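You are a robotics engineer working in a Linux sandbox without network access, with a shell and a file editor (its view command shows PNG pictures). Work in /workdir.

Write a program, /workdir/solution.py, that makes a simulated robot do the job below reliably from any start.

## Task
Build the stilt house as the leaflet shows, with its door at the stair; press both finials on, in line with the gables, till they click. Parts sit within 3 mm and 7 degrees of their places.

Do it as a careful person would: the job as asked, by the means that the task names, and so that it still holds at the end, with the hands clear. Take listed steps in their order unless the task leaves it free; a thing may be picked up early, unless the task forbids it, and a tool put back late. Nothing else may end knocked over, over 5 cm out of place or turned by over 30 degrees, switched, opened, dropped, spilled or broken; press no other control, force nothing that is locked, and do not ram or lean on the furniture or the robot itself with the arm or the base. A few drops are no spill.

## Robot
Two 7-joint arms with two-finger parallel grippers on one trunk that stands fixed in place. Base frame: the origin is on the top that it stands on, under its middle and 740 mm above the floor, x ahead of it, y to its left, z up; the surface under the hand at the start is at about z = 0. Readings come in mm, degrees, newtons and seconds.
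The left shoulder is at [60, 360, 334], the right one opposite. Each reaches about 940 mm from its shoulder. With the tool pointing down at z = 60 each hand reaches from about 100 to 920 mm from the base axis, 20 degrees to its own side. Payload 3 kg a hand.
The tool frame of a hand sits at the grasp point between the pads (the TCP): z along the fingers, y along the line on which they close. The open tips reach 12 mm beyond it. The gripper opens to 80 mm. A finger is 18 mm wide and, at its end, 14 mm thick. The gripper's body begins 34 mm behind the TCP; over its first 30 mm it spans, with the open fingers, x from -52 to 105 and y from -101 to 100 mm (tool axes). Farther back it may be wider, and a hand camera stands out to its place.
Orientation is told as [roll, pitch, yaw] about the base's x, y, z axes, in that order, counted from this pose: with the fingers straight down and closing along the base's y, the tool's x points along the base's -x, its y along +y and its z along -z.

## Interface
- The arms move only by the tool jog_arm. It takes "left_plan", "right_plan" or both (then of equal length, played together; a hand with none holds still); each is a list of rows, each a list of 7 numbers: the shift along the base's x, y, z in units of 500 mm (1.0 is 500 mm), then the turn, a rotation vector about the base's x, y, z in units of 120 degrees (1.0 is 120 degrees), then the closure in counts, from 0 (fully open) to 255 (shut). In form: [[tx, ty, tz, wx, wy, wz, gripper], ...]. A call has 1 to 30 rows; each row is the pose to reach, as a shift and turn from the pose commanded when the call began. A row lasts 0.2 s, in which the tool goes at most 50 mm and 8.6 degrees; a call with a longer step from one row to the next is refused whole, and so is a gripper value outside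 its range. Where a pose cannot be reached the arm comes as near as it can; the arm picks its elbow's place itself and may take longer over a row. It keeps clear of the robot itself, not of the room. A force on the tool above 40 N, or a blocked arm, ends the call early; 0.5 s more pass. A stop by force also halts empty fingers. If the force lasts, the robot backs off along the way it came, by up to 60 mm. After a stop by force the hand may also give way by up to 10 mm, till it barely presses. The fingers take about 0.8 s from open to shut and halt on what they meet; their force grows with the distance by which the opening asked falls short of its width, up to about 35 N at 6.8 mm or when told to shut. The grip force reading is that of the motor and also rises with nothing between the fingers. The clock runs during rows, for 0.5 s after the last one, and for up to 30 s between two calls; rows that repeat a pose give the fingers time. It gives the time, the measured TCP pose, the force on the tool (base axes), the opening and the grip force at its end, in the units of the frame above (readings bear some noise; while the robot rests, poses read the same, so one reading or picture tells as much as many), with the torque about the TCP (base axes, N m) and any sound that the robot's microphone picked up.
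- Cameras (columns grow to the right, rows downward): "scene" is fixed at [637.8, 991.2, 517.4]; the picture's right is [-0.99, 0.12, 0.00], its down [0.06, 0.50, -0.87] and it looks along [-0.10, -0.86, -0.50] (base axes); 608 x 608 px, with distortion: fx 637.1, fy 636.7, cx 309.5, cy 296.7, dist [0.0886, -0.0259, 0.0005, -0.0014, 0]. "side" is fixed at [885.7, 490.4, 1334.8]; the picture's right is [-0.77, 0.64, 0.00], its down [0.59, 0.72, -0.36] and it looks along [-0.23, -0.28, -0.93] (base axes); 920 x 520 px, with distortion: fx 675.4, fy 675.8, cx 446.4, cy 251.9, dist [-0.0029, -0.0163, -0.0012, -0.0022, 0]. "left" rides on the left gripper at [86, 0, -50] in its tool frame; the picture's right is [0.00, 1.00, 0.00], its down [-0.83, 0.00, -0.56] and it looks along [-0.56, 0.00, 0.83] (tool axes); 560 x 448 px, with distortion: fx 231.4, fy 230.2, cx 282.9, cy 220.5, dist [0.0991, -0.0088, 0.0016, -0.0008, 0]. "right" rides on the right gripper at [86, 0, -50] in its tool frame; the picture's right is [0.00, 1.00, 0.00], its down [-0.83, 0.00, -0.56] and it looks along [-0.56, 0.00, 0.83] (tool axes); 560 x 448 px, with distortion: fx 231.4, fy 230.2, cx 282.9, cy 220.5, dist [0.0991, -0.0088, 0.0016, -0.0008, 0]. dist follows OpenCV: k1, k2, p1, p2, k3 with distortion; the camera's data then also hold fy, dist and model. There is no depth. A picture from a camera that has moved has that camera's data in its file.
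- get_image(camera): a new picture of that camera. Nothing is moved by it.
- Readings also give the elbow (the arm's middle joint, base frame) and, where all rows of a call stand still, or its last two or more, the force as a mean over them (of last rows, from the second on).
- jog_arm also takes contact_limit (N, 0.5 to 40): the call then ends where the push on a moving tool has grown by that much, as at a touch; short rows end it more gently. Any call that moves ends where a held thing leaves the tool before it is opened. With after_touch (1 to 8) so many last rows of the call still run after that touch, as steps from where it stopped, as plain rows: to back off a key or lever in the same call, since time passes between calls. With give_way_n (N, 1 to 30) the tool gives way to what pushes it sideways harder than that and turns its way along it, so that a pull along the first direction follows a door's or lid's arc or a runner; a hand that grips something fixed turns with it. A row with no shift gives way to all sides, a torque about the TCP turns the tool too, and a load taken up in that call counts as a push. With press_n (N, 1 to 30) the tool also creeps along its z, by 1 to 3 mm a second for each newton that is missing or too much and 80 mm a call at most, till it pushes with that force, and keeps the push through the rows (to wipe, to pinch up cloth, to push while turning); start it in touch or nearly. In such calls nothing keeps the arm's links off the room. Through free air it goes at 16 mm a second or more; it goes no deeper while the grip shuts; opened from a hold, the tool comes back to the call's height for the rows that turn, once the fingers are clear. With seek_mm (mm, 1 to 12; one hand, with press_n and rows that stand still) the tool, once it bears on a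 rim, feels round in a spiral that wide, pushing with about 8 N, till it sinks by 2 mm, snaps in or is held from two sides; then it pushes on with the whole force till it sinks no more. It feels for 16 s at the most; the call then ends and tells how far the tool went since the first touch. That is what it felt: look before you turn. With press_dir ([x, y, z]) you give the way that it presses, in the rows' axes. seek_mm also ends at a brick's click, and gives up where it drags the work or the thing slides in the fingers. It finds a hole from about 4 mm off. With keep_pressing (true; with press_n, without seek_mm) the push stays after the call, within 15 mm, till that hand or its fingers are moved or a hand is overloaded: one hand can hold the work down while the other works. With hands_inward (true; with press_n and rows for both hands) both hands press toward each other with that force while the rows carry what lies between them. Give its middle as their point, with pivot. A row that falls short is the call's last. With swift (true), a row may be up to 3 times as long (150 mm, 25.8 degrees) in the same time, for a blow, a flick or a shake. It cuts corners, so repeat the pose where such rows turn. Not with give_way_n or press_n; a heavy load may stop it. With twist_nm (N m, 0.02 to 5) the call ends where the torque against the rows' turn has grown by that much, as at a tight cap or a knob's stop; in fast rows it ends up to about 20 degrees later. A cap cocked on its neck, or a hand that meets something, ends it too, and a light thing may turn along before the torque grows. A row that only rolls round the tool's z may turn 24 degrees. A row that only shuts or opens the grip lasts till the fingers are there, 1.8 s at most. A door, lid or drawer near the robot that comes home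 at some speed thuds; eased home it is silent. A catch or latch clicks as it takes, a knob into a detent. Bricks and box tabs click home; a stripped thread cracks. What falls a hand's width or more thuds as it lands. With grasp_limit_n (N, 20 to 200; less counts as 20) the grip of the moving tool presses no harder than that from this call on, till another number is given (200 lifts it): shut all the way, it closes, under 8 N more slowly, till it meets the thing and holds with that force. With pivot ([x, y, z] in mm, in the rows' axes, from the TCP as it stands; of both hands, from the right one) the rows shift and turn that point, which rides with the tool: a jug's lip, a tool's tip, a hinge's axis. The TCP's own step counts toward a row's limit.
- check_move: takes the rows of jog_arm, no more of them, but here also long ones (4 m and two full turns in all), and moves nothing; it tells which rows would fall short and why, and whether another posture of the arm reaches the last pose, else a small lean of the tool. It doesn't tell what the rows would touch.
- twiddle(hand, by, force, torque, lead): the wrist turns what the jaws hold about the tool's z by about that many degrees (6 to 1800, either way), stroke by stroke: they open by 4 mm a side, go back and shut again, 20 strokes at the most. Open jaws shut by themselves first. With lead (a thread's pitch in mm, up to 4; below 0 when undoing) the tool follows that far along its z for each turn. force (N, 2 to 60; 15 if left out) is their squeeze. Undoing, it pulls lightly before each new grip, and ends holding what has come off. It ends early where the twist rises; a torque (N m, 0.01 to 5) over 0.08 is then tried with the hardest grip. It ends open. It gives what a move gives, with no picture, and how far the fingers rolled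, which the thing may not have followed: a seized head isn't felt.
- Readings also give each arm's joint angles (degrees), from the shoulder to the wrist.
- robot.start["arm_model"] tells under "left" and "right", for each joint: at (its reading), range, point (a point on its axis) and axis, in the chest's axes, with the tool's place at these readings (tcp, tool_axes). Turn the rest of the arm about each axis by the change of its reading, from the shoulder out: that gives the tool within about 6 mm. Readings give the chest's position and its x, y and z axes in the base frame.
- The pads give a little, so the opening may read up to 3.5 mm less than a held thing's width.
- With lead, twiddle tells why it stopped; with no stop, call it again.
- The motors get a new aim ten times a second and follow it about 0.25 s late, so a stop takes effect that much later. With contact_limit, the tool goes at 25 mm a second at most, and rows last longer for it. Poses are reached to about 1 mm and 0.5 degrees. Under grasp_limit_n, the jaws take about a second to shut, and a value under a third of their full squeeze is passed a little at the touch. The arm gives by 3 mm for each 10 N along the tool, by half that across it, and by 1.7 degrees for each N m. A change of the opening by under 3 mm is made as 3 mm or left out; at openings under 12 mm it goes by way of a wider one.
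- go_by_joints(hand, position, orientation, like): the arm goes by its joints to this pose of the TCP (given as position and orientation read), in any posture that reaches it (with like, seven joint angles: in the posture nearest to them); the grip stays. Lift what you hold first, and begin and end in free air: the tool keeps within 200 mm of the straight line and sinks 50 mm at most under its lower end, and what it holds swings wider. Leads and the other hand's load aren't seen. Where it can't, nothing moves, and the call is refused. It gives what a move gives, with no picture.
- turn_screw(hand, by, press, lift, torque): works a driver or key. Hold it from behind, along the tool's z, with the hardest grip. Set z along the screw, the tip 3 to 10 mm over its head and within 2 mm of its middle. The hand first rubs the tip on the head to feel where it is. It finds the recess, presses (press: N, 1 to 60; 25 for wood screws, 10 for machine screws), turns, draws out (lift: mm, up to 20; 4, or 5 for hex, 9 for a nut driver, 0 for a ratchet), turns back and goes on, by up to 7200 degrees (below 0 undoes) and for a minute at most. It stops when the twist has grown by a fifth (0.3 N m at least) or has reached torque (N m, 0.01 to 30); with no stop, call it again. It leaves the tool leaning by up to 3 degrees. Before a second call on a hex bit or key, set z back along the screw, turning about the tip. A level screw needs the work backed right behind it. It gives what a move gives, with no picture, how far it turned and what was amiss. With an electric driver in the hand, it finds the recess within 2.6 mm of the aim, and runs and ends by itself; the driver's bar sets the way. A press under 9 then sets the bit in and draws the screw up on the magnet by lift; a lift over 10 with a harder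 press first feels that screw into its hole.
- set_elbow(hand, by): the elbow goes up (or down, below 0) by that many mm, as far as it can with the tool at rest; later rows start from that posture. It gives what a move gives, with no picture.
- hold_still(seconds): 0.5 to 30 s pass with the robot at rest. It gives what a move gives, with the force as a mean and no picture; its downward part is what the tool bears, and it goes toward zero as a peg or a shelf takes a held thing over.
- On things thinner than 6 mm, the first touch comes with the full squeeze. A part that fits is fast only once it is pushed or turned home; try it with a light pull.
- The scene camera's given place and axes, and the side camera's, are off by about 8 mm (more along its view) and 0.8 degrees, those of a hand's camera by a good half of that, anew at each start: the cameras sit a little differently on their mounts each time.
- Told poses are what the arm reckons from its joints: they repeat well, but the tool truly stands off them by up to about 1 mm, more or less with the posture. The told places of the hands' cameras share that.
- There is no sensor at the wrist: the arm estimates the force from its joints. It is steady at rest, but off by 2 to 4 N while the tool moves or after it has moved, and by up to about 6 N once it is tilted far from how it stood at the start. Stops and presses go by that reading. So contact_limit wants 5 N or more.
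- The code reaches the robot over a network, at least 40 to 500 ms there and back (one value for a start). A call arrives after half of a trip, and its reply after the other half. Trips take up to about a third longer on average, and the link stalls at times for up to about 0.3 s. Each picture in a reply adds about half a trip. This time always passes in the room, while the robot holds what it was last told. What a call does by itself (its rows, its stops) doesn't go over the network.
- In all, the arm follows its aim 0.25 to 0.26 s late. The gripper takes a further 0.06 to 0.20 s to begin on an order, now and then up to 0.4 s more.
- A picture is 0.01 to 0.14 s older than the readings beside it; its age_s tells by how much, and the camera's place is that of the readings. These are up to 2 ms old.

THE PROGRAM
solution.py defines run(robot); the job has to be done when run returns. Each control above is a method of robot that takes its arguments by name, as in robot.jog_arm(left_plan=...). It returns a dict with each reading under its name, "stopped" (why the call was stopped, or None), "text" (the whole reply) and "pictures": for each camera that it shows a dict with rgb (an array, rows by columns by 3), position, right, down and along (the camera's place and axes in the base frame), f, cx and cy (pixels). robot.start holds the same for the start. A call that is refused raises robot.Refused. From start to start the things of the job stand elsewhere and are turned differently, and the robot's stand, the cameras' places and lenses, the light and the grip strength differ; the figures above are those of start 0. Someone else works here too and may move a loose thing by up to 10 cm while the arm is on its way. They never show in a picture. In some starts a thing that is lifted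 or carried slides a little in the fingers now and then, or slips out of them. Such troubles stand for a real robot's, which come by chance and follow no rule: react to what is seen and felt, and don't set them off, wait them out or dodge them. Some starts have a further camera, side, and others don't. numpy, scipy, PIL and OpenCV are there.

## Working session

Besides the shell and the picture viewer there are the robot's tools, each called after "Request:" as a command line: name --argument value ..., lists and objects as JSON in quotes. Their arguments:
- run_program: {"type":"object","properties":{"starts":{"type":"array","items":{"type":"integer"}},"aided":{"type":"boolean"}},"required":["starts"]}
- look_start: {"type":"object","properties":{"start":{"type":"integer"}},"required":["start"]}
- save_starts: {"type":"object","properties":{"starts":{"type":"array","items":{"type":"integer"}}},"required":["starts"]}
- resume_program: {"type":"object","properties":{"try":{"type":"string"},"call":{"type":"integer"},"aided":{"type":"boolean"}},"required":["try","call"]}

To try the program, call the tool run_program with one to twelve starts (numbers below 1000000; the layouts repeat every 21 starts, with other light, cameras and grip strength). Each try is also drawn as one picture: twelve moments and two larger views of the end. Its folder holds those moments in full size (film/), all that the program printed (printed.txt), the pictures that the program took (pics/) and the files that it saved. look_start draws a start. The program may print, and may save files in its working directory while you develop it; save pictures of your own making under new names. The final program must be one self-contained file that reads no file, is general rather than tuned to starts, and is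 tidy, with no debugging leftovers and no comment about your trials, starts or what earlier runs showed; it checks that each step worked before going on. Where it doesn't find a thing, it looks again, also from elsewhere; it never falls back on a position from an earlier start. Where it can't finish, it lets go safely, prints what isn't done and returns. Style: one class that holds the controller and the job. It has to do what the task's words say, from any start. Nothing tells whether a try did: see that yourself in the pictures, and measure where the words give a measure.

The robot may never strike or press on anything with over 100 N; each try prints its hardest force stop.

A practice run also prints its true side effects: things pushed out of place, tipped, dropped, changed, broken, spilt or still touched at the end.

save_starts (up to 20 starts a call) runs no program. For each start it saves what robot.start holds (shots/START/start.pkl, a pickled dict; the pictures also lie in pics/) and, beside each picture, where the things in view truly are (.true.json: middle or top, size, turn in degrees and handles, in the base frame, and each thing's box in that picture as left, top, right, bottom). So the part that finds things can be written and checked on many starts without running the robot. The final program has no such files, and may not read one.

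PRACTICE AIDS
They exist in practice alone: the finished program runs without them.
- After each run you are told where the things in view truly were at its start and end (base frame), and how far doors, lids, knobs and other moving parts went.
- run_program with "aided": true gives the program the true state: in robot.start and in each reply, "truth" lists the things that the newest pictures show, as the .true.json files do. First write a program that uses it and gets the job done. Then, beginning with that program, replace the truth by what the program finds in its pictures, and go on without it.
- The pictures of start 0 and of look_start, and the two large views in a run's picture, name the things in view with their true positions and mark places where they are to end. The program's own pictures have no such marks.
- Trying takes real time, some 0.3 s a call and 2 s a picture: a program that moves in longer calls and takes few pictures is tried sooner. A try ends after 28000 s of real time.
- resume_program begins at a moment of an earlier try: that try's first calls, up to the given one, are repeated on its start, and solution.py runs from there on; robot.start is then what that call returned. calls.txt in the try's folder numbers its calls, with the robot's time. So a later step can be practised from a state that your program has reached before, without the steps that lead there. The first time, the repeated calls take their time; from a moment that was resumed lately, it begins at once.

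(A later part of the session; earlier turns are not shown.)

```bash
cd /workdir; cat src/p2_shapes.py | sed -n 1,251p
```

```text
    # ------------------------------------------------------------------ the parts' shapes

    def make_shape(self, solids, paint, lines=(), step=1.5, symmetry=1, hooks=(), **facts):
        """Samples the edges and the skin of a union of convex solids.

        paint names the colour at a point with a normal; lines are outlines on the faces,
        each with its face's normal; hooks are the places of windows along x. The facts are kept
        with the shape: its main colour, and its pinches. A pinch is a point, the line along which
        the fingers close on it, the width there, how far the tool may stay back, and any extra cost.
        """
        hulls = [ConvexHull(corners) for corners in solids]
        planes = [np.unique(hull.equations.round(4), axis=0) for hull in hulls]
        edges, skin = [], []
        for index, hull in enumerate(hulls):
            others = planes[:index] + planes[index + 1:]
            edges.append(self.outer_edges(hull, others, step))
            skin.append(self.outer_skin(hull, others, 2 * step))
        for outline, normal in lines:
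            ends = np.roll(outline, -1, axis=0) if len(outline) > 2 else outline[1:]
            edges += [self.edge_samples(a, b, normal, normal, step) for a, b in zip(outline, ends)]
        edges, skin = (self.random.permutation(np.vstack(rows)) for rows in (edges, skin))
        colours = np.array([self.COLOURS.index(paint(row[:3], row[3:])) for row in skin])
        painted = np.nonzero(colours)[0]
        ranks = [np.count_nonzero(colours[:k] == colours[k]) for k in painted]
        spots = painted[np.argsort(ranks, kind="stable")]
        corners = np.vstack(solids)
        low, high = corners.min(axis=0), corners.max(axis=0)
        return Record(planes=planes, edges=edges, skin=skin[spots], colours=colours[spots], corners=corners,
                      cloud=np.float32(np.vstack([corners, edges[:, :3], skin[:, :3]]).T.copy()),
                      middle=(low + high) / 2, half=(high - low) / 2, radius=norm(high - low) / 2,
                      step=step, hooks=hooks, grasps=None,
                      twins=[self.spun(360 * k / symmetry) for k in range(symmetry)], **facts)

    def edge_samples(self, start, end, normal, other_normal, step):
        """Rows of point, direction and the normals of the two faces that meet there."""
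        count = max(1, round(norm(end - start) / step))
        points = start + np.outer((np.arange(count) + 0.5) / count, end - start)
        rest = np.concatenate([self.unit(end - start), normal, other_normal])
        return np.hstack([points, np.tile(rest, (count, 1))])

    def covered(self, solids, points):
        """Which points lie within any of the solids."""
        return np.any([self.depth_in(planes, points) > 0 for planes in solids]
                      + [np.zeros(len(points), bool)], axis=0)

    def outer_edges(self, hull, others, step):
        """A solid's edges, without those that are buried or where a face goes on flat."""
        normals, rows = hull.equations[:, :3], []
        for face, neighbours in enumerate(hull.neighbors):
            for corner, other in enumerate(neighbours):
                if other > face and normals[face] @ normals[other] < 0.9999:
                    start, end = hull.points[np.delete(hull.simplices[face], corner)]
                    rows.append(self.edge_samples(start, end, normals[face], normals[other], step))
        rows = np.vstack(rows)
        points, first, second = rows[:, :3], rows[:, 6:9], rows[:, 9:]
        keep = ~(self.covered(others, points + 0.2 * first)
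                 & self.covered(others, points + 0.2 * second))
        for face, other in ((first, second), (second, first)):
            beyond = points + 0.5 * self.unit(other - face * (face * other).sum(1)[:, None])
            keep &= (self.covered(others, beyond + 0.1 * face)
                     | ~self.covered(others, beyond - 0.1 * face))
        return rows[keep]

    def some_faces(self, hull, count):
        """Faces of a solid, drawn by lot in keeping with their sizes."""
        triangles = hull.points[hull.simplices]
        areas = norm(np.cross(*(triangles[:, k] - triangles[:, 0] for k in (1, 2))), axis=1)
        return self.random.choice(len(areas), count, p=areas / areas.sum())

    def outer_skin(self, hull, others, step):
        """Rows of point and normal, strewn over the free faces of a solid."""
        faces = self.some_faces(hull, int(hull.area / step ** 2))
        shares = self.random.dirichlet((1, 1, 1), len(faces))
        points = np.einsum("nk,nkd->nd", shares, hull.points[hull.simplices[faces]])
        normals = hull.equations[faces, :3]
        return np.hstack([points, normals])[~self.covered(others, points + 0.2 * normals)]

    def make_shapes(self):
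        return {"board": self.board_shape(), "stilt": self.stilt_shape(),
                "floor": self.floor_shape(), "window wall": self.wall_shape(door=False),
                "door wall": self.wall_shape(door=True), "gable": self.gable_shape(),
                "jar": self.jar_shape(), "stair": self.stair_shape(), "roof": self.roof_shape(),
                "finial": self.finial_shape(), "leaflet": self.leaflet_shape(),
                "stilt rack": self.rack_shape(178, 30, 18), "wall rack": self.rack_shape(197, 104, 16)}

    def rack_shape(self, length, width, height):
        solids = [self.prism(self.rectangle(0, 0, length, width), 4, height),
                  self.prism(self.rectangle(0, 0, length + 20, width + 20), 0, 4)]
        return self.make_shape(solids, lambda *_: "pale", step=2)

    def on_top(self, outlines, height, up=1.0):
        """Lines on a level face."""
        return [(self.on_plane(outline, height), np.array([0, 0, up])) for outline in outlines]

    def on_both_faces(self, outlines):
        """Lines on both faces of a wall or a gable."""
        return [(self.on_plane(outline, 2.5 * side, 1), np.array([0, side, 0.0]))
                for outline in outlines for side in (-1, 1)]

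    def board_shape(self):
        holes = [self.rectangle(x, y, 12.4, 12.4) for x in (-44, 44) for y in (2, 44)]
        yard = self.oval(15.3, -60.9, (53.3, 30.5), 48)
        marks = [self.rectangle(0, -53.5, 33, 55), self.oval(47, -62, 10.4, 24)]
        marks += [np.array(pair) for pair in zip(yard, np.roll(yard, -1, axis=0))
                  if abs(pair[0][0] + pair[1][0]) > 36 or pair[0][1] < -60]

        def paint(point, normal):
            if normal[2] < 0.5:
                return "any"
            in_yard = norm((point[:2] - (15.3, -60.9)) / (53.3, 30.5)) < 1
            return "pale" if in_yard else "green"

        return self.make_shape([self.prism(self.rounded(190, 190, 11.6), 0, 18)], paint,
                               self.on_top(holes + marks, 18), step=3, colour="green")

    def stilt_shape(self):
        solids = [self.prism(self.rectangle(0, 0, 11.8, 11.8), 0, 60),
                  self.turned([(3.4, 60), (3.4, 68), (1.7, 71)])]
        return self.make_shape(solids, lambda point, _: "brown" if point[2] < 60.1 else "any",
                               colour="brown", symmetry=4, pinches=[
                                   ((0, 0, z), axis, 12, (0, 7, 11, 15)) for z in (50, 40, 25, 10)
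                                   for axis in np.eye(3)[:2]]
                               + [((x, y, 35.5), (0, 0, 1), 71, (7, 10))
                                  for x, y in [(0, 0), *self.oval(0, 0, 6, 4)]])

    def floor_shape(self):
        signs = list(itertools.product((-1, 1), repeat=2))
        holes = [self.oval(44 * x, 21 * y, 3.7, 12) for x, y in signs]
        holes += [self.rectangle(34 * x, 35.5 * y, 20.4, 5.4) for x, y in signs]
        holes += [self.rectangle(x, 0, 5.4, 36.4) for x in (-59.5, 59.5)]
        solids = [self.prism(self.rounded(142, 96, 3), 0, 8),
                  self.prism(self.rectangle(0, 0, 55.8, 5.8), 8, 36)]
        return self.make_shape(
            solids, lambda point, normal: "tan" if abs(normal[2]) > 0.5 and point[2] < 9 else "any",
            self.on_top(holes, 8) + self.on_top(holes, 0, -1), step=2.5, colour="tan", symmetry=2,
            pinches=[((x, 0, 24), (0, 1, 0), 6, (0, 5)) for x in (0, -15, 15)]
            + [((x, 42 * side, 4), (0, 0, 1), 8, (0,), self.FAIR_COST)
               for x in (0, -62, 62) for side in (-1, 1)])

    def windows(self, places):
        return [self.rectangle(x, 28, *size) for x in places for size in ((22.5, 26.6), (16, 20))]

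    def wall_shape(self, door):
        places = (-36, 36) if door else (-36, 0, 36)
        outlines = self.windows(places) + [[(-56, 45.6), (56, 45.6)]]
        boards = [self.rectangle(0, 25, 111.8, 50)]
        if door:
            outlines += [[(x, 0), (x, 42)] for x in (-15.2, 15.2)] + [[(-15, 42), (15, 42)]]
            boards = [self.rectangle(x, 25, 43.9, 50) for x in (-33.95, 33.95)]
            boards.append(self.rectangle(0, 44.5, 24, 11))
        boards += [self.rectangle(x, -4, 20, 8) for x in (-34, 34)]

        def paint(point, normal):
            x, _, z = point
            framed = min(abs(x - place) for place in places) < 12 and abs(z - 28) < 14
            framed |= door and abs(x) < 16
            return "any" if framed or abs(normal[1]) < 0.5 or not 0 < z < 45 else "teal"

        by_faces = [(x, 42) for x in (0, -18, 18, -45, 45)] + [(x, 4) for x in (-45, 45)]
        by_edges = [(-34, 21, 58), (34, 21, 58), (-56, 25, 50), (56, 25, 50),
                    (0, 44.5, 11) if door else (0, 25, 50)]
        return self.make_shape([self.prism(board, -2.5, 2.5, 1) for board in boards], paint,
                               self.on_both_faces(outlines), step=2, colour="teal", symmetry=2, hooks=places,
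                               pinches=[((x, 0, z), (0, 1, 0), 5, (0,)) for x, z in by_faces]
                               + [((x, 0, z), (0, 0, 1), width, self.SHALLOW) for x, z, width in by_edges])

    def gable_shape(self):
        outline = [(-38.9, 0), (38.9, 0), (38.9, 50), (3, 93), (-3, 93), (-38.9, 50)]
        boards = [outline, self.rectangle(0, -4, 36, 8)]
        outlines = self.windows([0]) + [[(-39, 46.8), (39, 46.8)], [(-36, 52), (36, 52)]]

        def paint(point, normal):
            x, _, z = point
            framed = abs(x) < 12 and abs(z - 28) < 14
            return "any" if framed or abs(normal[1]) < 0.5 or not 0 < z < 46 else "yellow"

        return self.make_shape([self.prism(board, -2.5, 2.5, 1) for board in boards], paint,
                               self.on_both_faces(outlines), step=2, colour="yellow", symmetry=2, hooks=[0],
                               pinches=[((x, 0, z), (0, 1, 0), 5, (0,))
                                        for x, z in ((0, 70), (0, 78), (0, 87), (-28, 45), (28, 45), (0, 4))]
                               + [((0, 0, -11.5), (1, 0, 0), 36, self.SHALLOW)])

    def jar_shape(self):
        profiles = ([(9.6, 0), (9.6, 5)], [(9.6, 5), (14.5, 16), (14.5, 23.5), (9.1, 30)],
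                    [(9.1, 30), (10.6, 33)])
        return self.make_shape([self.turned(profile) for profile in profiles],
                               lambda _, normal: "clay" if abs(normal[2]) < 0.9 else "any",
                               self.on_top([self.oval(0, 0, 8)], 33), colour="clay", symmetry=24,
                               pinches=[((0, 0, 20), (x, y, 0), 29, (0, 5, 8))
                                        for x, y in self.oval(0, 0, 1, 24)[:12]]
                               + [((0, 0, 16.5), (0, 0, 1), 33, (3,))])

    def stair_shape(self):
        heights = 15 + 10.5 * np.arange(5)
        solids = [self.prism(self.rectangle(0, 10.8 * (k - 2), 32, 10.8), 0, height)
                  for k, height in enumerate(heights)]
        return self.make_shape(solids, lambda _, normal: "grey" if normal[1] > -0.5 else "any",
                               colour="grey", pinches=[((0, y, z), (1, 0, 0), 32, (0, 6))
                                                       for y, z in ((8, 36), (0, 28), (16, 46))]
                               + [((0, 0, 10), (0, 1, 0), 54, (10, 16)),
                                  ((0, 21.6, 28.5), (0, 0, 1), 57, (0, 10))])

    def roof_shape(self):
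        solids = [self.prism([(-8, 60.8), (8, 60.8), (8, 82), (-8, 82)], -71, 71, 0)]
        for side in (-1, 1):
            slope = [(59.1 * side, 0), (53.9 * side, 0), (0, 64.1), (0, 70.3)]
            solids += [self.prism(slope, -71, 71, 0),
                       self.turned([(3, 82), (3, 88), (1.8, 90)], 57 * side)]

        def paint(point, normal):
            return "red" if point[2] < 82.1 and normal[2] > -0.1 else "any"

        return self.make_shape(solids, paint, step=2.5, colour="red", symmetry=2,
                               pinches=[((x, 0, 76), (0, 1, 0), 16, (0, 4)) for x in (0, -20, 20)]
                               + [((x, 48 * side, 10), (0, 0.766 * side, 0.643), 4, (0,))
                                  for x in (0, -60, 60) for side in (-1, 1)])

    def finial_shape(self):
        solids = [self.prism(self.rectangle(0, 0, 16, 16), 0, 12)]
        for side in (-1, 1):
            along = np.array([side * np.sin(np.radians(35.5)), np.cos(np.radians(35.5))])
            across = np.array([along[1], -along[0]])
            arm = [(0, 17.6) + along * a + across * b for a in (-8.5, 18.85) for b in (-2.25, 2.25)]
            solids.append(self.prism(arm, -2, 2, 0))
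        slanting = [(np.array([0, 1.5, 16.4]), np.array([0, 0.581, 0.814]), 37.8),
                    (np.array([0, 0, 6.0]), np.array([0, 0.927, 0.375]), 19.3)]
        socket = (self.on_plane(self.oval(0, 0, 3.15, 12), 0), np.array([0, 0, -1.0]))
        return self.make_shape(solids, lambda *_: "yellow", [socket], step=1, colour="yellow",
                               symmetry=2, pinches=[((0, 0, z), axis, 16, (3, 6, 9, 12))
                                                    for z in (9, 11) for axis in np.eye(3)[:2]]
                               + [((0, 0, 17.1), (0, 0, 1), 34.3, (6, 9, 12))]
                               + [(point * (1, side, 1), axis * (1, side, 1), width, (7, 10), self.FAIR_COST)
                                  for point, axis, width in slanting for side in (-1, 1)])

    def leaflet_shape(self):
        solids = [self.prism([(-96, 0), (96, 0), (-55, 264), (-60, 264)], -210, 210, 1)]
        face = self.pose((96, 0, 0), (0, -29.8, 0)) @ self.pose(turn=(69.3, 69.3, 69.3))
        prints = [("red", 127, 56, 24), ("red", -25, 64, 12), ("red", 153, 149, 10),
                  ("green", -150, 228, 16), ("green", -50, 208, 14), ("green", -152, 116, 14),
                  ("green", 50, 206, 12), ("green", 152, 204, 10)]

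        def paint(point, normal):
            place = self.carry(inv(face), point)[:2]
            gap, colour = min((norm(place - (x, y)) - size, tint) for tint, x, y, size in prints)
            facing = normal @ face[:3, 2] > 0.9
            return colour if facing and gap < 0 else "grey" if facing and gap > 40 else "any"

        outlines = [self.rectangle(127, 47.5, 68, 69), self.rectangle(127.5, 56.5, 53, 43)]
        lines = [(self.carry(face, self.on_plane(outline, 0)), face[:3, 2]) for outline in outlines]
        return self.make_shape(solids, paint, lines, step=4, colour="red")
```

```bash
cd /workdir; for s in 157 154 161; do echo "--- $s"; awk '/== finial 12/{p=1} p' runs/035_start$s/log.txt | cut -c1-200 | head -32; done; python dev/calls.py 035_start159 86 90 | cut -c1-200
```

```text
--- 157
== finial 12 @call 350 t=678
 plan left c14 w16 lean 10/10 open 36/32
 [354] confirm m0.74 [0.5 0.7 0.1] [-0.  -0.  -0.2]
 [360] load m0.68/0.64 s1 [-0.1  0.8 -0.5] [ 0.2 -0.3 -0.1] base None vis [222]
   [362] jog_arm stopped=stopped in row 9 (left hand): the force on the tool changed by as much as was asked; the commanded pose now lies on the row's line, as far along as th
 lower 2.3 F [-1.1  2.1  0.9] off [0.4 0.1 2.3]
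 put down [557.1 420.    8. ]
 plan left c110 w16 lean 20/70 open 36/32
 [369] confirm m0.82 [ 0.8 -0.   0.1] [-0.  -0.  -0.6]
 [386] load m0.78/0.78 s1 [ 0.7  0.6 -0.6] [ 0.1 -0.2  0.1] base [-0.2 -0.  -0. ] [-0. -0.  0.] vis [193, 105]
 [389] load m0.72/0.74 s0 [ 0.1  0.4 -0.2] [-0.3 -0.1 -0.4] base [-0.  0. -0.] [ 0. -0. -0.] vis [192, 86]
 lower -0.7 F [-0.8  1.5  1.8] off [-0.  -0.3 -0.7]
  roof slip [-0.2  0.  -0. ]
 [395] seat m0.67 [-0.   0.1  1.5] [-0.4  0.1 59.1]
== finial 12 @call 395 t=776
 plan left c3 w4 lean 0/0 open 24/20
  roof slip [-0.2  0.  -0. ]
 [403] seat m0.76 [-0.1  0.2  1.3] [ 0.2  0.2 59. ]
 press 8 F [0.2 1.3 7.4] [ 0.4 -0.7 -0.7] 3.8 False z 215.6
 press 12 F [-0.6  1.1 11.3] [ 1.1  0.5 -0.3] 3.8 False z 214.9
 press 16 F [-0.2  0.9 15.7] [-1.5  0.6 -0.3] 3.8 False z 214.6
   [411] jog_arm stopped=None heard: snap
 press 20 F [-1.5  1.  20.3] [ 1.3 -0.8 -0.9] 3.8 True z 214.3
  roof slip [-0.  0. -0.]
 [415] seat m0.71 [-0.   0.1 -0. ] [ 0.5 -0.  -0.4]
== finial 13 @call 415 t=816
 [415] MISS finial by lose m0.71 at [251.2 317.9   7.7] 
Trying again: the finial cannot be gripped.
  [422] best place finial m0.72 views 1 [252.  317.5   7.3] [0.98, 0.2, 0.0]
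  [425] best place finial m0.73 views 1 [252.1 317.4   7.4] [0.98, 0.2, 0.0]
  check
== finial 13 @call 425 t=842
--- 154
== finial 12 @call 326 t=646
 plan left c97 w16 lean 20/70 open 36/32
 [330] confirm m0.81 [ 0.7 -0.1 -0.3] [-0.   0.   0.2]
 [341] load m0.72/0.76 s2 [-0.3 -0.6 -0.8] [ 0.2 -0.3  0.7] base [-0.2 -0.1  0.2] [0.1 0.1 0. ] vis [197, 80]
 [344] load m0.71/0.72 s1 [-0.2 -0.   0.3] [0. 0. 0.] base [-0.   0.   0.1] [ 0.  0. -0.] vis [196, 69]
 lower -0.3 F [-4.  -2.1  3.5] off [ 0.  -0.4 -0.3]
  roof slip [ 0.3  0.6 -0. ]
 [350] seat m0.62 [0.2 0.1 1.1] [-0.2  0.2  0.2]
== finial 12 @call 350 t=693
 plan left c1 w4 lean 0/0 open 24/20
  roof slip [ 0.3  0.6 -0. ]
 [360] seat m0.72 [ 0.5 -0.1  0.8] [0.  0.3 0.5]
   [365] jog_arm stopped=None heard: snap
 press 8 F [-2.4  0.   7.5] [ 1.  -0.3 -1.7] 3.8 True z 214.5
  roof slip [ 0.6  1.3 -0. ]
 [369] seat m0.73 [ 0.1 -0.1 -0.3] [0.1 0.4 0.1]
== finial 13 @call 369 t=727
 plan left c95 w16 lean 20/70 open 36/32
 [374] confirm m0.81 [ 0.4 -0.1 -0.3] [-0.   0.   0.5]
 [386] load m0.64/0.71 s1 [ 0.   0.3 -0.3] [0.3 0.1 0.6] base [ 0.1 -0.  -0.2] [-0.1 -0.1  0.2] vis [196, 88]
 [389] load m0.67/0.72 s0 [-0.2  0.   0.1] [ 0.1 -0.1  0. ] base [-0.  -0.  -0.1] [-0.  -0.   0.1] vis [196, 86]
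 lower -0.5 F [-1.  -1.7  0.3] off [ 0.4  0.7 -0.5]
  roof slip [ 0.8  1.5 -0. ]
 [395] seat m0.65 [-0.2 -0.   0.9] [ 0.3 -0.2  0.8]
== finial 13 @call 395 t=774
 plan left c1 w4 lean 0/0 open 24/20
  roof slip [ 0.8  1.6 -0. ]
 [403] seat m0.68 [ 0.3 -0.2  0.6] [0.3 0.3 1.1]
 [408] MISS finial by lose m0.68 at [501.  157.8 205.6] 
Trying again: the finial is not felt where it was seen.
  [415] best place finial m0.66 views 3 [500.6 157.8 206. ] [0.0, -0.0, 1.0]
  [420] best place finial m0.68 views 5 [500.6 157.8 206.2] [0.01, -0.0, 1.0]
--- 161
== finial 12 @call 344 t=638
 plan left c99 w16 lean 20/70 open 36/32
 [349] confirm m0.79 [0.6 0.5 0.2] [-0.  -0.  -0.1]
 [359] load m0.72/0.73 s1 [-0.1  0.4 -0.8] [-0.  -0.3 -0.2] base [-0.  0. -0.] [ 0.  -0.1  0. ] vis [196, 57]
 [362] load m0.77/0.76 s1 [ 0.   0.1 -0.1] [-0.1 -0.  -0.2] base [ 0. -0.  0.] [-0. -0. -0.] vis [195, 56]
 lower -0.8 F [0.3 0.6 0.6] off [ 0.3  0.2 -0.8]
  roof slip [-0.4 -0.   0. ]
 [368] seat m0.68 [0.1 0.1 1.8] [ 0.1  0.  19.8]
== finial 12 @call 368 t=680
 plan left c3 w4 lean 0/0 open 24/20
  roof slip [-0.4 -0.   0. ]
 [374] seat m0.69 [-0.   0.3  1.4] [ 0.7  0.3 19.9]
 press 8 F [0.8 0.4 8.3] [ 0.9 -0.5 -0.6] 3.6 False z 215.1
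 press 12 F [ 0.8  0.2 12.1] [ 0.1 -0.3 -0.2] 3.6 False z 214.5
 press 16 F [ 0.7 -0.5 15.6] [-0.3  0.8 -0.2] 3.6 False z 214.3
   [382] jog_arm stopped=None heard: snap
 press 20 F [ 1.3  0.2 19.7] [-0.2 -0.6 -1.1] 3.6 True z 214.1
  roof slip [ 0.1  0.  -0. ]
 [386] seat m0.68 [-0.1 -0.  -0.1] [0.2 0.2 0.3]
== finial 13 @call 386 t=712
 plan left c92 w16 lean 40/50 open 36/32
 [391] confirm m0.85 [-0.   0.8  0.1] [ 0.  -0.   0.1]
 [402] load m0.62/0.70 s0 [-0.   0.2  0.2] [-0.   0.3 -0.3] base [ 0.3  0.  -0. ] [ 0.1 -0.  -0. ] vis [160, 107]
 [405] load m0.65/0.68 s0 [-0.1  0.   0.2] [-0.1  0.  -0.1] base [ 0.1  0.1 -0. ] [0.  0.  0.1] vis [160, 105]
 lower -0.4 F [ 2.3 -0.1  2.9] off [ 0.5 -0.2 -0.3]
  roof slip [ 0.9  0.  -0. ]
 [411] seat m0.73 [0.6 0.4 1.5] [-0.3  0.3 59.1]
== finial 13 @call 411 t=756
 plan left c2 w4 lean 1/0 open 24/20
  roof slip [ 1.4  0.1 -0. ]
 [417] seat m0.67 [-0.   0.4  1.5] [ 0.3 -0.1 58.8]
 [422] MISS finial by lose m0.67 at [692.7 109.1 205.9] 
86 jog_ r 7  t154 [ 494.4 -244.3  106.3] [0. 0. 0.] F [-0.1 -2.2 -1.1] w12.1 g37  
87 jog_ r 20  t158 [ 519.1 -202.1  170.7] [0. 0. 1.] F [ 0.9 -1.4 -2.4] w0.0 g28 stopped in row 13 (right hand): the held thing left the tool; the comm thud
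88 jog_ l 2  t158 [684.8 228.9 170.7] [   0.  -44. -150.] F [1.2 0.4 0.5] w80.0 g0  
89 jog_ r 3  t160 [ 481.7 -201.4  222.5] [0. 9. 0.] F [-0.4 -0.1 -0.7] w0.0 g29  
90 img right
```

```bash
cd /workdir; python dev/calls.py 035_start154 403 410 | cut -c1-230; python dev/calls.py 035_start161 417 424 | cut -c1-230; awk '/== finial 13 @call 425/{p=1} p' runs/035_start157/log.txt | cut -c1-200 | head -40;  awk '/\[422\] MISS/{p=1} p' runs/035_start161/log.txt | cut -c1-200 | head -30; awk '/\[408\] MISS/{p=1} p' runs/035_start154/log.txt | cut -c1-200 | head -30
```

```text
403 img right
404 jog_ l 1  t794 [500.7 157.7 253.8] [  0.   0. -26.] F [-1.4  0.1 -0.2] w24.6 g0  
405 jog_ l 9 {'contact_limit': 9} t797 [501.4 157.6 213.4] [ -0.   0. -26.] F [-0.8 -1.2  0.3] w24.6 g0  
406 jog_ l 1  t798 [501.5 157.6 213.4] [ -0.   0. -26.] F [-0.8 -1.2  0.4] w14.8 g40  
407 jog_ l 1  t799 [501.4 157.6 213.4] [ -0.   0. -26.] F [-0.9 -1.1  0.3] w24.6 g0  
408 jog_ l 6  t801 [501.3 157.6 253.8] [ -0.   0. -26.] F [-2.5 -0.5  0. ] w24.6 g0  
409 jog_ r 19  t806 [ 481.4 -440.1  320.2] [0. 0. 0.] F [ 1.  2. -1.] w20.9 g0  
410 jog_ l 5  t807 [463.8 158.  306.1] [0. 9. 0.] F [-1.5 -0.4  0.7] w24.6 g0  
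417 img right
418 jog_ l 1  t769 [692.5 108.9 244.7] [ -0.   0. -29.] F [ 1.4 -0.6  0.3] w24.6 g0  
419 jog_ l 8 {'contact_limit': 9} t771 [692.6 108.2 214.5] [  0.   0. -29.] F [ 2.1 -0.9  2.4] w24.6 g0  
420 jog_ l 1  t773 [692.7 108.1 213.5] [  0.   0. -29.] F [ 2.1 -0.4  2. ] w15.0 g27  
421 jog_ l 1  t774 [692.7 108.  214. ] [  0.   0. -29.] F [ 2.1 -0.2  1.6] w24.9 g0  
422 jog_ l 6  t776 [693.1 108.1 244.2] [  0.   0. -29.] F [ 2.2 -0.8  0.8] w24.9 g0  
423 go_b r 0  t777 [748.5 -45.6 343.9] [  0. -28. 110.] F [ 0.1  0.2 -1.2] w21.0 g0  
424 jog_ r 17  t781 [ 478.  -440.7  320.4] [-0. -0.  0.] F [-1.   0.6 -1.7] w21.0 g0  
== finial 13 @call 425 t=842
 plan left c368 w19.3 lean 50/50 open 33/35
 [428] MISS finial by lose m0.00 at [252.1 317.4   8.1] 
Trying again: the finial is not where it was.
   find level=True 0.73 (array([308., 338.,   8.]), [0.98, 0.18, 0.0])
  [434] best place finial m0.73 views 1 [308.1 337.5   8.1] [0.98, 0.18, 0.0]
  [438] best place finial m0.74 views 1 [308.  337.6   7.7] [0.98, 0.18, 0.0]
  check
== finial 13 @call 438 t=884
 plan left c91 w16 lean 40/50 open 36/32
 [443] confirm m0.84 [-0.4  1.2  0.1] [ 0.  -0.  -0.4]
 [453] load m0.72/0.76 s2 [-0.4  0.7  0.3] [ 0.6 -0.1 -0.2] base [ 0.3 -0.   0.1] [ 0.1 -0.1  0. ] vis [161, 96]
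 [456] load m0.69/0.73 s1 [ 0.5  0.1 -0.2] [0.  0.1 0.2] base [ 0.1 -0.1 -0. ] [ 0. -0.  0.] vis [160, 86]
 lower -0.8 F [-0.6  1.   0.8] off [-0.1  0.6 -0.8]
  roof slip [ 0.2 -0.   0. ]
 [462] seat m0.48 [0.6 0.2 2.2] [ 0.9 -1.2  0.2]
== finial 13 @call 462 t=923
 plan left c4 w4 lean 2/0 open 24/20
  roof slip [ 0.2 -0.   0. ]
 [469] seat m0.66 [0.2 0.4 1.5] [ 1.  -0.1 -0.1]
 press 8 F [-0.7  1.8  8.1] [ 0.1  0.1 -0.9] 4.0 False z 214.8
 press 12 F [-0.3  1.8 11.8] [ 0.2 -0.3 -0.2] 4.0 False z 213.9
 press 16 F [ 0.1  2.5 15.3] [ 0.5 -0.9 -0.4] 4.0 False z 213.7
   [477] jog_arm stopped=None heard: snap
 press 20 F [ 0.6  1.9 21.2] [-0.6  1.3 -1. ] 4.0 True z 213.3
  roof slip [-0.  0.  0.]
 [481] seat m0.65 [ 0.  -0.1 -0.2] [ 0.2 -0.1  0.3]
== inspect @call 481 t=958
  check boar 0.46/835 wind 0.03/38 door 0.16/4 gabl 0.40/180 gabl 0.27/187 stil 0.17/7 stil 0.21/16 stil 0.14/14 stil 0.12/5 roof 0.81/946 floo 0.24/400 jar 0.44/154 fini 0.60/182 stai 0.41/103 fini 0
END clock 990 cpu 135 real 1374 calls 494
MISHAPS [('finial', 5)] OPEN []
 [422] MISS finial by lose m0.67 at [692.7 109.1 205.9] 
Trying again: the finial is not felt where it was seen.
   find level=True 0.57 (array([693., 109., 207.]), [0.0, -0.0, 1.0])
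   find level=False 0.00 None
  [430] best place finial m0.57 views 3 [692.6 109.4 206.8] [0.0, 0.0, 1.0]
   find level=True 0.59 (array([692., 109., 207.]), [-0.0, 0.0, 1.0])
   find level=False 0.24 (array([690., 132.,  86.]), [-0.19, 0.74, -0.65])
  [435] best place finial m0.60 views 5 [692.5 109.5 206.7] [0.0, -0.0, 1.0]
  check door 0.00/0 gabl 0.00/0 roof 0.72/1584 floo 0.40/107 fini 0.44/621 boar 0.72/1014 wind 0.00/0 gabl 0.57/91
== finial 13 @call 435 t=801
 plan left c32 w4 lean 0/0 open 24/20
  roof slip [ 1.5  0.1 -0. ]
 [440] seat m0.57 [-0.3  0.2  1.6] [ 0.5  0.1 59. ]
 press 8 F [ 1.4 -1.9  8.1] [ 0.3 -0.5 -0.5] 3.9 False z 214.1
 press 12 F [ 1.6 -2.  12. ] [-0.1  0.3 -0.2] 3.9 False z 213.6
 press 16 F [ 1.6 -1.6 16. ] [ 0.  -0.2 -0.4] 3.9 False z 213.4
   [448] jog_arm stopped=None heard: snap
 press 20 F [ 1.8 -0.9 19.1] [ 0.3 -0.2 -1. ] 3.9 True z 213.0
  roof slip [-0. -0.  0.]
 [452] seat m0.67 [-0.1  0.6  0.5] [0.1 0.  0.2]
== inspect @call 452 t=836
  check boar 0.57/835 door 0.00/0 gabl 0.42/163 stil 0.14/13 stil 0.20/6 stil 0.24/11 stil 0.16/8 roof 0.71/935 floo 0.15/409 stai 0.46/87 jar 0.45/157 wind 0.08/31 gabl 0.48/161 fini 0.57/313 fini 0.
END clock 862 cpu 118 real 1216 calls 463
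MISHAPS [('jar', 1), ('finial', 1)] OPEN []
 [408] MISS finial by lose m0.68 at [501.  157.8 205.6] 
Trying again: the finial is not felt where it was seen.
  [415] best place finial m0.66 views 3 [500.6 157.8 206. ] [0.0, -0.0, 1.0]
  [420] best place finial m0.68 views 5 [500.6 157.8 206.2] [0.01, -0.0, 1.0]
  check boar 0.76/1123 wind 0.00/0 door 0.00/0 gabl 0.00/0 gabl 0.40/246 roof 0.76/1811 floo 0.69/298 fini 0.62/511
== finial 13 @call 420 t=824
 plan left c6 w4 lean 0/0 open 24/20
  roof slip [ 0.8  1.6 -0. ]
 [426] seat m0.72 [-0.2  0.3  1.3] [ 0.1 -0.5  0.8]
 press 8 F [-1.5  0.7  8.9] [ 0.  -0.8 -0.6] 3.8 False z 214.5
 press 12 F [-1.4 -0.1 12.1] [ 0.3  0.9 -0.5] 3.8 False z 213.9
   [433] jog_arm stopped=None heard: snap
 press 16 F [-1.8  0.5 16.5] [-0.4 -0.8 -1. ] 3.8 True z 213.4
  roof slip [-0.  -0.1  0. ]
 [437] seat m0.76 [-0.3  0.2 -0.6] [-0.  -0.8  0.5]
== inspect @call 437 t=859
  check boar 0.60/944 wind 0.00/0 door 0.00/0 gabl 0.29/38 gabl 0.41/296 stil 0.00/0 stil 0.07/8 stil 0.08/5 stil 0.08/5 roof 0.75/1001 floo 0.34/535 jar 0.66/181 stai 0.57/172 fini 0.51/266 fini 0.61
END clock 894 cpu 110 real 1247 calls 451
MISHAPS [('finial', 1)] OPEN []
```

```bash
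cd /workdir/dev; cat ed.py; cat harness.py; cat fake.py
```

```text
def sub(f,a,b):
    import glob
    f=glob.glob(f'/workdir/src/{f}*')[0] if '/' not in f else f
    s=open(f).read(); assert s.count(a)==1,(f,a,s.count(a)); open(f,'w').write(s.replace(a,b))
def method(f,name,new):
    """replaces a whole method (or deletes it)"""
    import glob,re
    f=glob.glob(f'/workdir/src/{f}*')[0]; s=open(f).read()
    m=re.search(r'(    @staticmethod\n)?    def '+name+r'\(.*?(?=\n    (def |@|# ---)|\n\ndef |\Z)',s,re.S); assert m,name
    new=new.strip('\n'); open(f,'w').write(s[:m.start()]+(new+'\n'+s[m.end():] if new else s[m.end()+1:]))


# ================= dev harness =================
import pickle, time, os, sys, traceback
np.set_printoptions(precision=1, suppress=True, linewidth=200)
_print = print; _log = []
def print(*a, loud=False, **k):
    if not _log: _log.append(open('log.txt', 'w'))
    _print(*a, file=_log[0], flush=True, **k)
    if loud or str(a[0]).startswith(('Trying', 'Not done', 'FAIL', 'END', 'MISHAPS')): _print(*a, **k)
class Rec:
    fuse = None
    def jog_arm(s, **kw):
        """test only: lets a load go after it has been carried some way"""
        key = s.fuse and s.fuse[0] + '_plan'
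        if key in kw and kw[key][0][6] == 255 and len(kw) == 1:
            rows = np.array(kw[key]); way = np.cumsum(norm(np.diff(rows[:, :3] * 500, axis=0, prepend=np.zeros((1, 3))), axis=1))
            if way[-1] < s.fuse[1]: s.fuse[1] -= way[-1]
            else:
                k = int(np.argmax(way >= s.fuse[1])); rows = kw[key][:k + 2]; c = max(0, int(255 * (1 - (s.fuse[2] + 14) / 80))); s.fuse = None
                rows = [r[:6] + [c if i >= k else 255] for i, r in enumerate(rows)]; jog = s.__getattr__('jog_arm')
                jog(**{key: rows + rows[-1:] * 3}); rep = jog(**{key: [[0] * 6 + [255]]})
                print('DROP injected at call', s.n, np.round(rep[key[:-4] + 'position']))
                return dict(rep, stopped='the held thing left the tool')
        return s.__getattr__('jog_arm')(**kw)
    def __init__(s, robot): s.r = robot; s.start = robot.start; s.n = 0; s.f = open('replay.pkl', 'wb'); s.last = None; s.dump('start', {}, robot.start); s.Refused = robot.Refused; s.clock = 0
    def dump(s, name, kw, rep):
        rep = dict(rep); rep['pictures'] = {k: dict(p, rgb=cv2.imencode('.png', p['rgb'])[1]) for k, p in (rep.get('pictures') or {}).items()}
        pickle.dump((name, kw, rep), s.f); s.f.flush()
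    def __getattr__(s, name):
        def call(**kw):
            try: rep = getattr(s.r, name)(**kw)
            except s.Refused as e: print(f'   [{s.n}] REFUSED {name} {str(e)[:100]}'); raise
            s.n += 1; s.dump(name, kw, rep); s.last = rep; s.clock = rep.get('clock', s.clock)
            if name != 'get_image':
                extra = [l for l in rep['text'].split('\n') if 'sound' in l or 'heard' in l or 'out of reach' in l]
                if rep.get('stopped') or extra: print(f'   [{s.n}] {name} stopped={str(rep.get("stopped"))[:150]}', *[e[:150] for e in extra])
            return rep
        return call
B = StiltHouseBuilder
def wrap(name, after=None, before=None):
    if not hasattr(B, name): return
    f = getattr(B, name)
    def g(s, *a, **k):
        c = before(s, *a, **k) if before else None
        r = f(s, *a, **k)
        if after: after(s, r, c, *a, **k)
        return r
    setattr(B, name, g)
def dd(s, a, b): return '%s %s' % s.difference(a, b)
def _merit(s, r, c, *a, **k): s.m = r
wrap('merit', _merit)
exec(open('/workdir/dev/logs.py').read())
def plain(t): return dict(vars(t), shape=None, seat=getattr(t.seat, 'number', t.seat))
def index(s, t): return ([i for i, x in enumerate(s.things) if x is t] + [t and plain(t)])[0]
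def state(s, full=False):
    arms = {h: dict(vars(a), view=None, load=index(s, a.load), sightings=a.sightings[:10] if full else []) for h, a in s.arms.items()}
    return dict(things=[plain(t) for t in s.things], missing=[plain(t) for t in s.missing], table=s.table, arms=arms, start={k: v for k, v in s.start0.items() if k != 'pictures'} if full else None)
def checkpoint(s, tag): pickle.dump(state(s, True), open(f'cp_{tag}.pkl', 'wb'))
def snapshot(s, tag, views, subjects):
    if not isinstance(s.robot, Rec): return
    st = state(s); st['views'] = [dict(vars(v), arm=v.arm.name, image=None, maps=None, tints=None, relief=None) for v in views]; st['subjects'] = [index(s, t) for t in subjects]; st['call'] = s.robot.n
    pickle.dump(('snap', tag, st), s.robot.f)
def _look(s, r, c, *a): r.call = s.robot.n
wrap('look', _look)
def caller():
    f = sys._getframe()
    while f.f_code.co_name in ('caller', '<lambda>', 'g', '<genexpr>', '<listcomp>'): f = f.f_back
    return f.f_code.co_name
wrap('merit', lambda s, r, c, t, views: caller() != 'find' and snapshot(s, caller(), views, [t]))
wrap('fit', before=lambda s, views, groups, *a, **k: caller() != 'find' and snapshot(s, 'pre ' + caller(), views, groups[0][0] if groups else []))
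def table_of(s, st):
    if isinstance(st.get('table'), tuple): return st['table']
    E = st['table']; P = np.mgrid[0:900:5, -700:900:5].reshape(2, -1).T; P = P[(P @ E[:, :2].T + E[:, 2]).max(1) < 0]
    P = np.vstack([P] + [s.carry(t.pose, t.shape.corners)[:, :2] for t in s.things if not t.astray]); return P.min(0), np.minimum(P.max(0), (750, 900))
def restore(robot, path):
    now = robot.hold_still(seconds=0.5); sts = [pickle.load(open(f'/workdir/runs/{p}.pkl', 'rb')) for p in path.split()]
    st = min(sts, key=lambda st: sum(norm(a['told'][:3, 3] - now[h + '_position']) for h, a in st['arms'].items())); live = robot.start; robot.start = st['start']; s = B(robot); s.start0 = st['start']
    for h, a in s.arms.items(): vars(a).update(st['arms'][h])
    s.things = [Record(**dict({'astray': False, **t}, shape=s.shapes[t['kind']])) for t in st['things']]; s.board = s.of_kind('board')[0]; s.table = table_of(s, st); s.missing = [Record(**dict(t, shape=s.shapes[t['kind']])) for t in st.get('missing', [])]
    for a in s.arms.values(): a.load = s.things[a.load] if isinstance(a.load, int) else None
    s.note_readings(now)
    for a in s.arms.values(): s.look(a)
    return s
_seats = B.make_seats
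def seats(s):
    L = _seats(s)
    for k, x in enumerate(L): x.number = k
    for t in s.things:
        if isinstance(t.seat, int): t.seat = L[t.seat]
    return L[:globals().get('LIMIT', 99)]
B.make_seats = seats
def run(robot):
    robot = Rec(robot) if 'replaying' not in vars(type(robot)) else robot; t0 = time.time()
    if globals().get('RESUME'):
        s = restore(robot, RESUME); s.take_stock = lambda: None
    else:
        s = B(robot); s.start0 = robot.start
    globals()['S'] = s
    try: (globals().get('MAIN') or B.run)(s)
    except Exception as e: print('FAIL', e if type(e) is RuntimeError else traceback.format_exc()[-900:])
    checkpoint(s, robot.n)
    print(f'END clock {robot.clock:.0f} cpu {time.process_time():.0f} real {time.time() - t0:.0f} calls {robot.n}')
    print('MISHAPS', [(x.kind, x.mishaps) for x in s.seats if x.mishaps], 'OPEN', [x.kind for x in s.open_seats()])
"""kinematic stand-in: plans the whole job on a saved layout without pictures"""
import sys; sys.path.insert(0,'/workdir/dev'); sys.path.insert(0,'/tmp')
from off import *
from scipy.spatial import ConvexHull
from scipy.spatial.transform import Rotation
import json,traceback
def layout(s):
    th={}
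    for f in sum([glob.glob(f'/workdir/shots/{k}/pics/*.true.json') for k in (s+21,s)],[]):
        for t in json.load(open(f))['things']:
            key=[k for k in th if k[0]==t['name'] and norm(np.subtract(k[1],t['centre']))<10]
            th[key[0] if key else (t['name'],tuple(t['centre']))]=t
    b=B(NS(Refused=KeyError,start=pickle.load(open(f'/workdir/shots/{s}/start.pkl','rb')))); b.things=[true_thing(b,t) for t in th.values()]
    for h,a in b.arms.items(): b.make_view(a,b.robot.start['pictures'][h])
    P=np.vstack([b.carry(t.pose,t.shape.corners)[:,:2] for t in b.things]); b.table=P.min(0),P.max(0)
    for r in b.RACKS: b.add_rack(r)
    if not any(t.kind=='leaflet' for t in b.things): b.things.append(b.make_thing('leaflet',b.pose(*({10:((230,62,0),(0,0,4))}.get(s) or ((225,50,0),(0,0,0))))))
    b.board=b.of_kind('board')[0]
    return b
def faked(b,log):
    b.rowcount=0
    def jog(arm,poses,**k):
        b.rowcount+=len(poses)+3
        st=b.follow(arm,poses)
        if st is None: log.append(f'!reach {arm.name}'); return False
        if poses: arm.tool,arm.joints=poses[-1],st[-1].joints
        arm.opening=80*(1-arm.closure/255) if arm.closure<255 else arm.width if arm.load else b.width
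        if arm.load: arm.load.pose=arm.tool@arm.grasp
        g=b.gap_between(arm,b.other(arm))
        if g<5 and not b.passing: log.append(f'!arms {g:.0f}')
        if k.get('press_n',0)>3: b.clicked=True
        return True
    b.jog=jog
    def cp(arm,j): arm.joints=j; b.rowcount+=13; b.resets+=1; return True
    b.change_posture=cp; b.resets=0
    park=b.park; b.parks=0
    def pk(arm,*o): b.parks+=1; return park(arm,*o)
    b.park=pk
    def look(arm): arm.view=b.changed(b.imagined_view(arm,b.other(arm)),tool=arm.tool); return arm.view
    b.look=look; b.fit=lambda *a,**k:None; b.merit=lambda *a,**k:0.9; b.search_about=lambda *a,**k:0.9; b.take_stock=lambda:None
    grip=b.grip; close=b.close_on
    def co(arm,t,g,poses): b.width=g.width; return close(arm,t,g,poses)
    b.close_on=co; ho=b.hand_over
    def h(plan): log.append(f'PASS {plan.first.arm.name[0]} w{plan.first.grasp.width}>{plan.second.grasp.width} leans {b.lean(plan.giving.near.tool,(0,0,-1)):.0f}/{b.lean(plan.taking.near.tool,(0,0,-1)):.0f}'); b.passing=True; ho(plan); b.passing=False
    b.hand_over=h; b.passing=False
    def seek(t): log.append('SEEK'); t.pose=t.last; return []
    b.seek=seek; miss=b.miss
    def m(t): t.last=t.pose; miss(t)
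    b.miss=m; b.check_things=lambda *a:None
    def g(t,p):
        grip(t,p); a,c=p.pick.low,p.place.low
        log.append(f"{t.kind[:4]} {p.arm.name[0]} {b.lean(a.tool,(0,0,-1)):.0f}/{b.lean(c.tool,(0,0,-1)):.0f} c{p.cost:.0f}"+''.join(f' g{x:.0f}' for x in [min(b.hand_gap(e.tool,e.opening,b.standing(t)) for e in(a,c))] if x<8))
    b.grip=g
    lower=b.lower
    def l(arm,goal,entry):
        if len(b.free_spots(arm.load))>=0: log[-1]+=' v%d/%d'%tuple(b.visible_edges(a.view,arm.load,b.things)[3].sum() for a in(arm,b.other(arm)))
        return lower(arm,goal,entry)
    b.lower=l
    pd=b.put_down
    def p(plan): pd(plan); log[-1]+=f' ASIDE'
    b.put_down=p
if __name__=='__main__':
    for s in map(int,sys.argv[1:]):
        b=layout(s); log=[]; faked(b,log); t0=time.time()
        try: b.build(); b.clear_hands()
        except Exception as e: log.append('FAIL '+(str(e) if isinstance(e,RuntimeError) else traceback.format_exc()))
        print(s,f'{time.time()-t0:.0f}s {b.rowcount*.2:.0f}s r{b.resets} p{b.parks}','; '.join(l for l in log if not (l[:6] in('stil r','gabl r','floo l','roof l','wind r','door r') and ' g' not in l and '/0 ' not in l[-6:]+' ' and 'ASIDE' not in l)),flush=True)
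```

```bash
cd /workdir/dev; cp -r ../src /tmp/src_035; python - <<'EOF'
from ed import *
sub('p3_','closure=0, load=None, grasp=None, width=0)','closure=0, load=None, grasp=None, width=0, askew=False)')
sub('p4_','''            if arm.load and arm.opening < arm.width - 3.5:
                self.lose(arm.load, "has left the fingers")
        return not reply["stopped"] and "out of reach" not in reply["text"]
''','''            if arm.load and arm.opening < (self.EMPTY if arm.askew else arm.width - 3.5):
                self.note_slip(arm)
        return not reply["stopped"] and "out of reach" not in reply["text"]

    def note_slip(self, arm):
        """Ends the attempt as the fingers close in: their part has left them, or has turned in them."""
        self.note_readings(self.robot.hold_still(seconds=0.5))
        if arm.opening < self.EMPTY:
            self.lose(arm.load, "has left the fingers")
        arm.askew = True
        raise RuntimeError(f"the {arm.load.kind} has turned in the fingers")
''')
sub('p0_','''    FULL_OPENING = 80.0
''','''    FULL_OPENING = 80.0
    EMPTY = 0.5  # the opening under which shut fingers hold nothing
''')
sub('p91','''                arm.load, arm.grasp = thing, inv(arm.tool) @ thing.pose
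                arm.width = min(grasp.width, arm.opening + 1.5)
''','''                arm.load, arm.grasp, arm.askew = thing, inv(arm.tool) @ thing.pose, grasp.rough
                arm.width = grasp.width if grasp.rough else min(grasp.width, arm.opening + 1.5)
''')
method('p91','put_down','''
    def put_down(self, plan):
        """Sets a held part down on the table. One that hangs askew has to be looked for afterwards."""
        arm, thing = plan.arm, plan.arm.load
        self.travel(arm, plan.place.top)
        if not arm.askew:
            self.measure_load(arm, [self.look(arm)])
        access = self.way_in(thing, self.raised(plan.pose, 3))
        self.lower(arm, self.raised(plan.pose, -2), 8)
        self.release(arm, access)
        thing.pose, thing.astray = plan.pose, False
        if arm.askew:
            self.lose(thing, "had to be laid down askew")
''')
sub('p91','self.pose((0, 0, 25.5), (0, 0, 90))','self.pose((0, 0, 26.5), (0, 0, 90))')
sub('p92','''            self.lay_aside(thing, plan)
            self.lose(thing, "had to be fetched out")
''','''            self.lay_aside(thing, plan)
''')
sub('p92','''            if seat.mishaps % 3 == 2:
                self.empty_hands()
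''','''            if any(arm.askew or arm.load.kind != seat.kind or seat.mishaps % 3 == 2
                   for arm in self.arms.values() if arm.load):
                self.empty_hands()
            if not any(thing.seat or self.holder(thing) for thing in self.things):
                self.clear_site()
''')
sub('p92','''    def set_down(self, arm):''','''    def shut_in(self):
        """The parts on the table that no hand would get at, once the steps before their own are done."""
        used, found = [], []
        with contextlib.ExitStack() as built:
            for seat in self.seats:
                part = self.without(self.candidates(seat), used)[0]
                if self.lowest(part) < 3 and not self.plan_move(part, [part.pose]):
                    found.append(part)
                built.enter_context(self.supposing([part], self.home(seat)))
                used.append(part)
        return found

    def clear_site(self):
        """Lays aside what the house would shut in."""
        for thing in self.shut_in():
            if plan := self.plan_move(thing, [thing.pose]) and self.plan_aside(thing, thing.pose):
                self.lay_aside(thing, plan)

    def set_down(self, arm):''')
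EOF
grep -n "def without" -A5 ../src/*.py; grep -n "def lowest" -A4 ../src/*.py; ./build.sh dev ""; export OMP_NUM_THREADS=1; echo 22 12 | tr ' ' '\n' | xargs -P2 -n1 timeout 500 python fake3.py
```

```text
../src/p5_views.py:237:    def without(things, left_out):
../src/p5_views.py-238-        return [thing for thing in things if not any(thing is each for each in left_out)]
../src/p5_views.py-239-
../src/p5_views.py-240-    @staticmethod
../src/p5_views.py-241-    def changed(record, **changes):
../src/p5_views.py-242-        """A copy of a record with some fields changed, for trying things out."""
../src/p5_views.py:127:    def lowest(self, thing):
../src/p5_views.py-128-        return self.corners(thing)[:, 2].min()
../src/p5_views.py-129-
../src/p5_views.py-130-    # ------------------------------------------------------------------ laying shapes over edges
../src/p5_views.py-131-
22 ok 38s fini.A fini.A 
12 FAIL the finial cannot be gripped 51s  the finial cannot be gripped. the finial cannot be gripped. 
```

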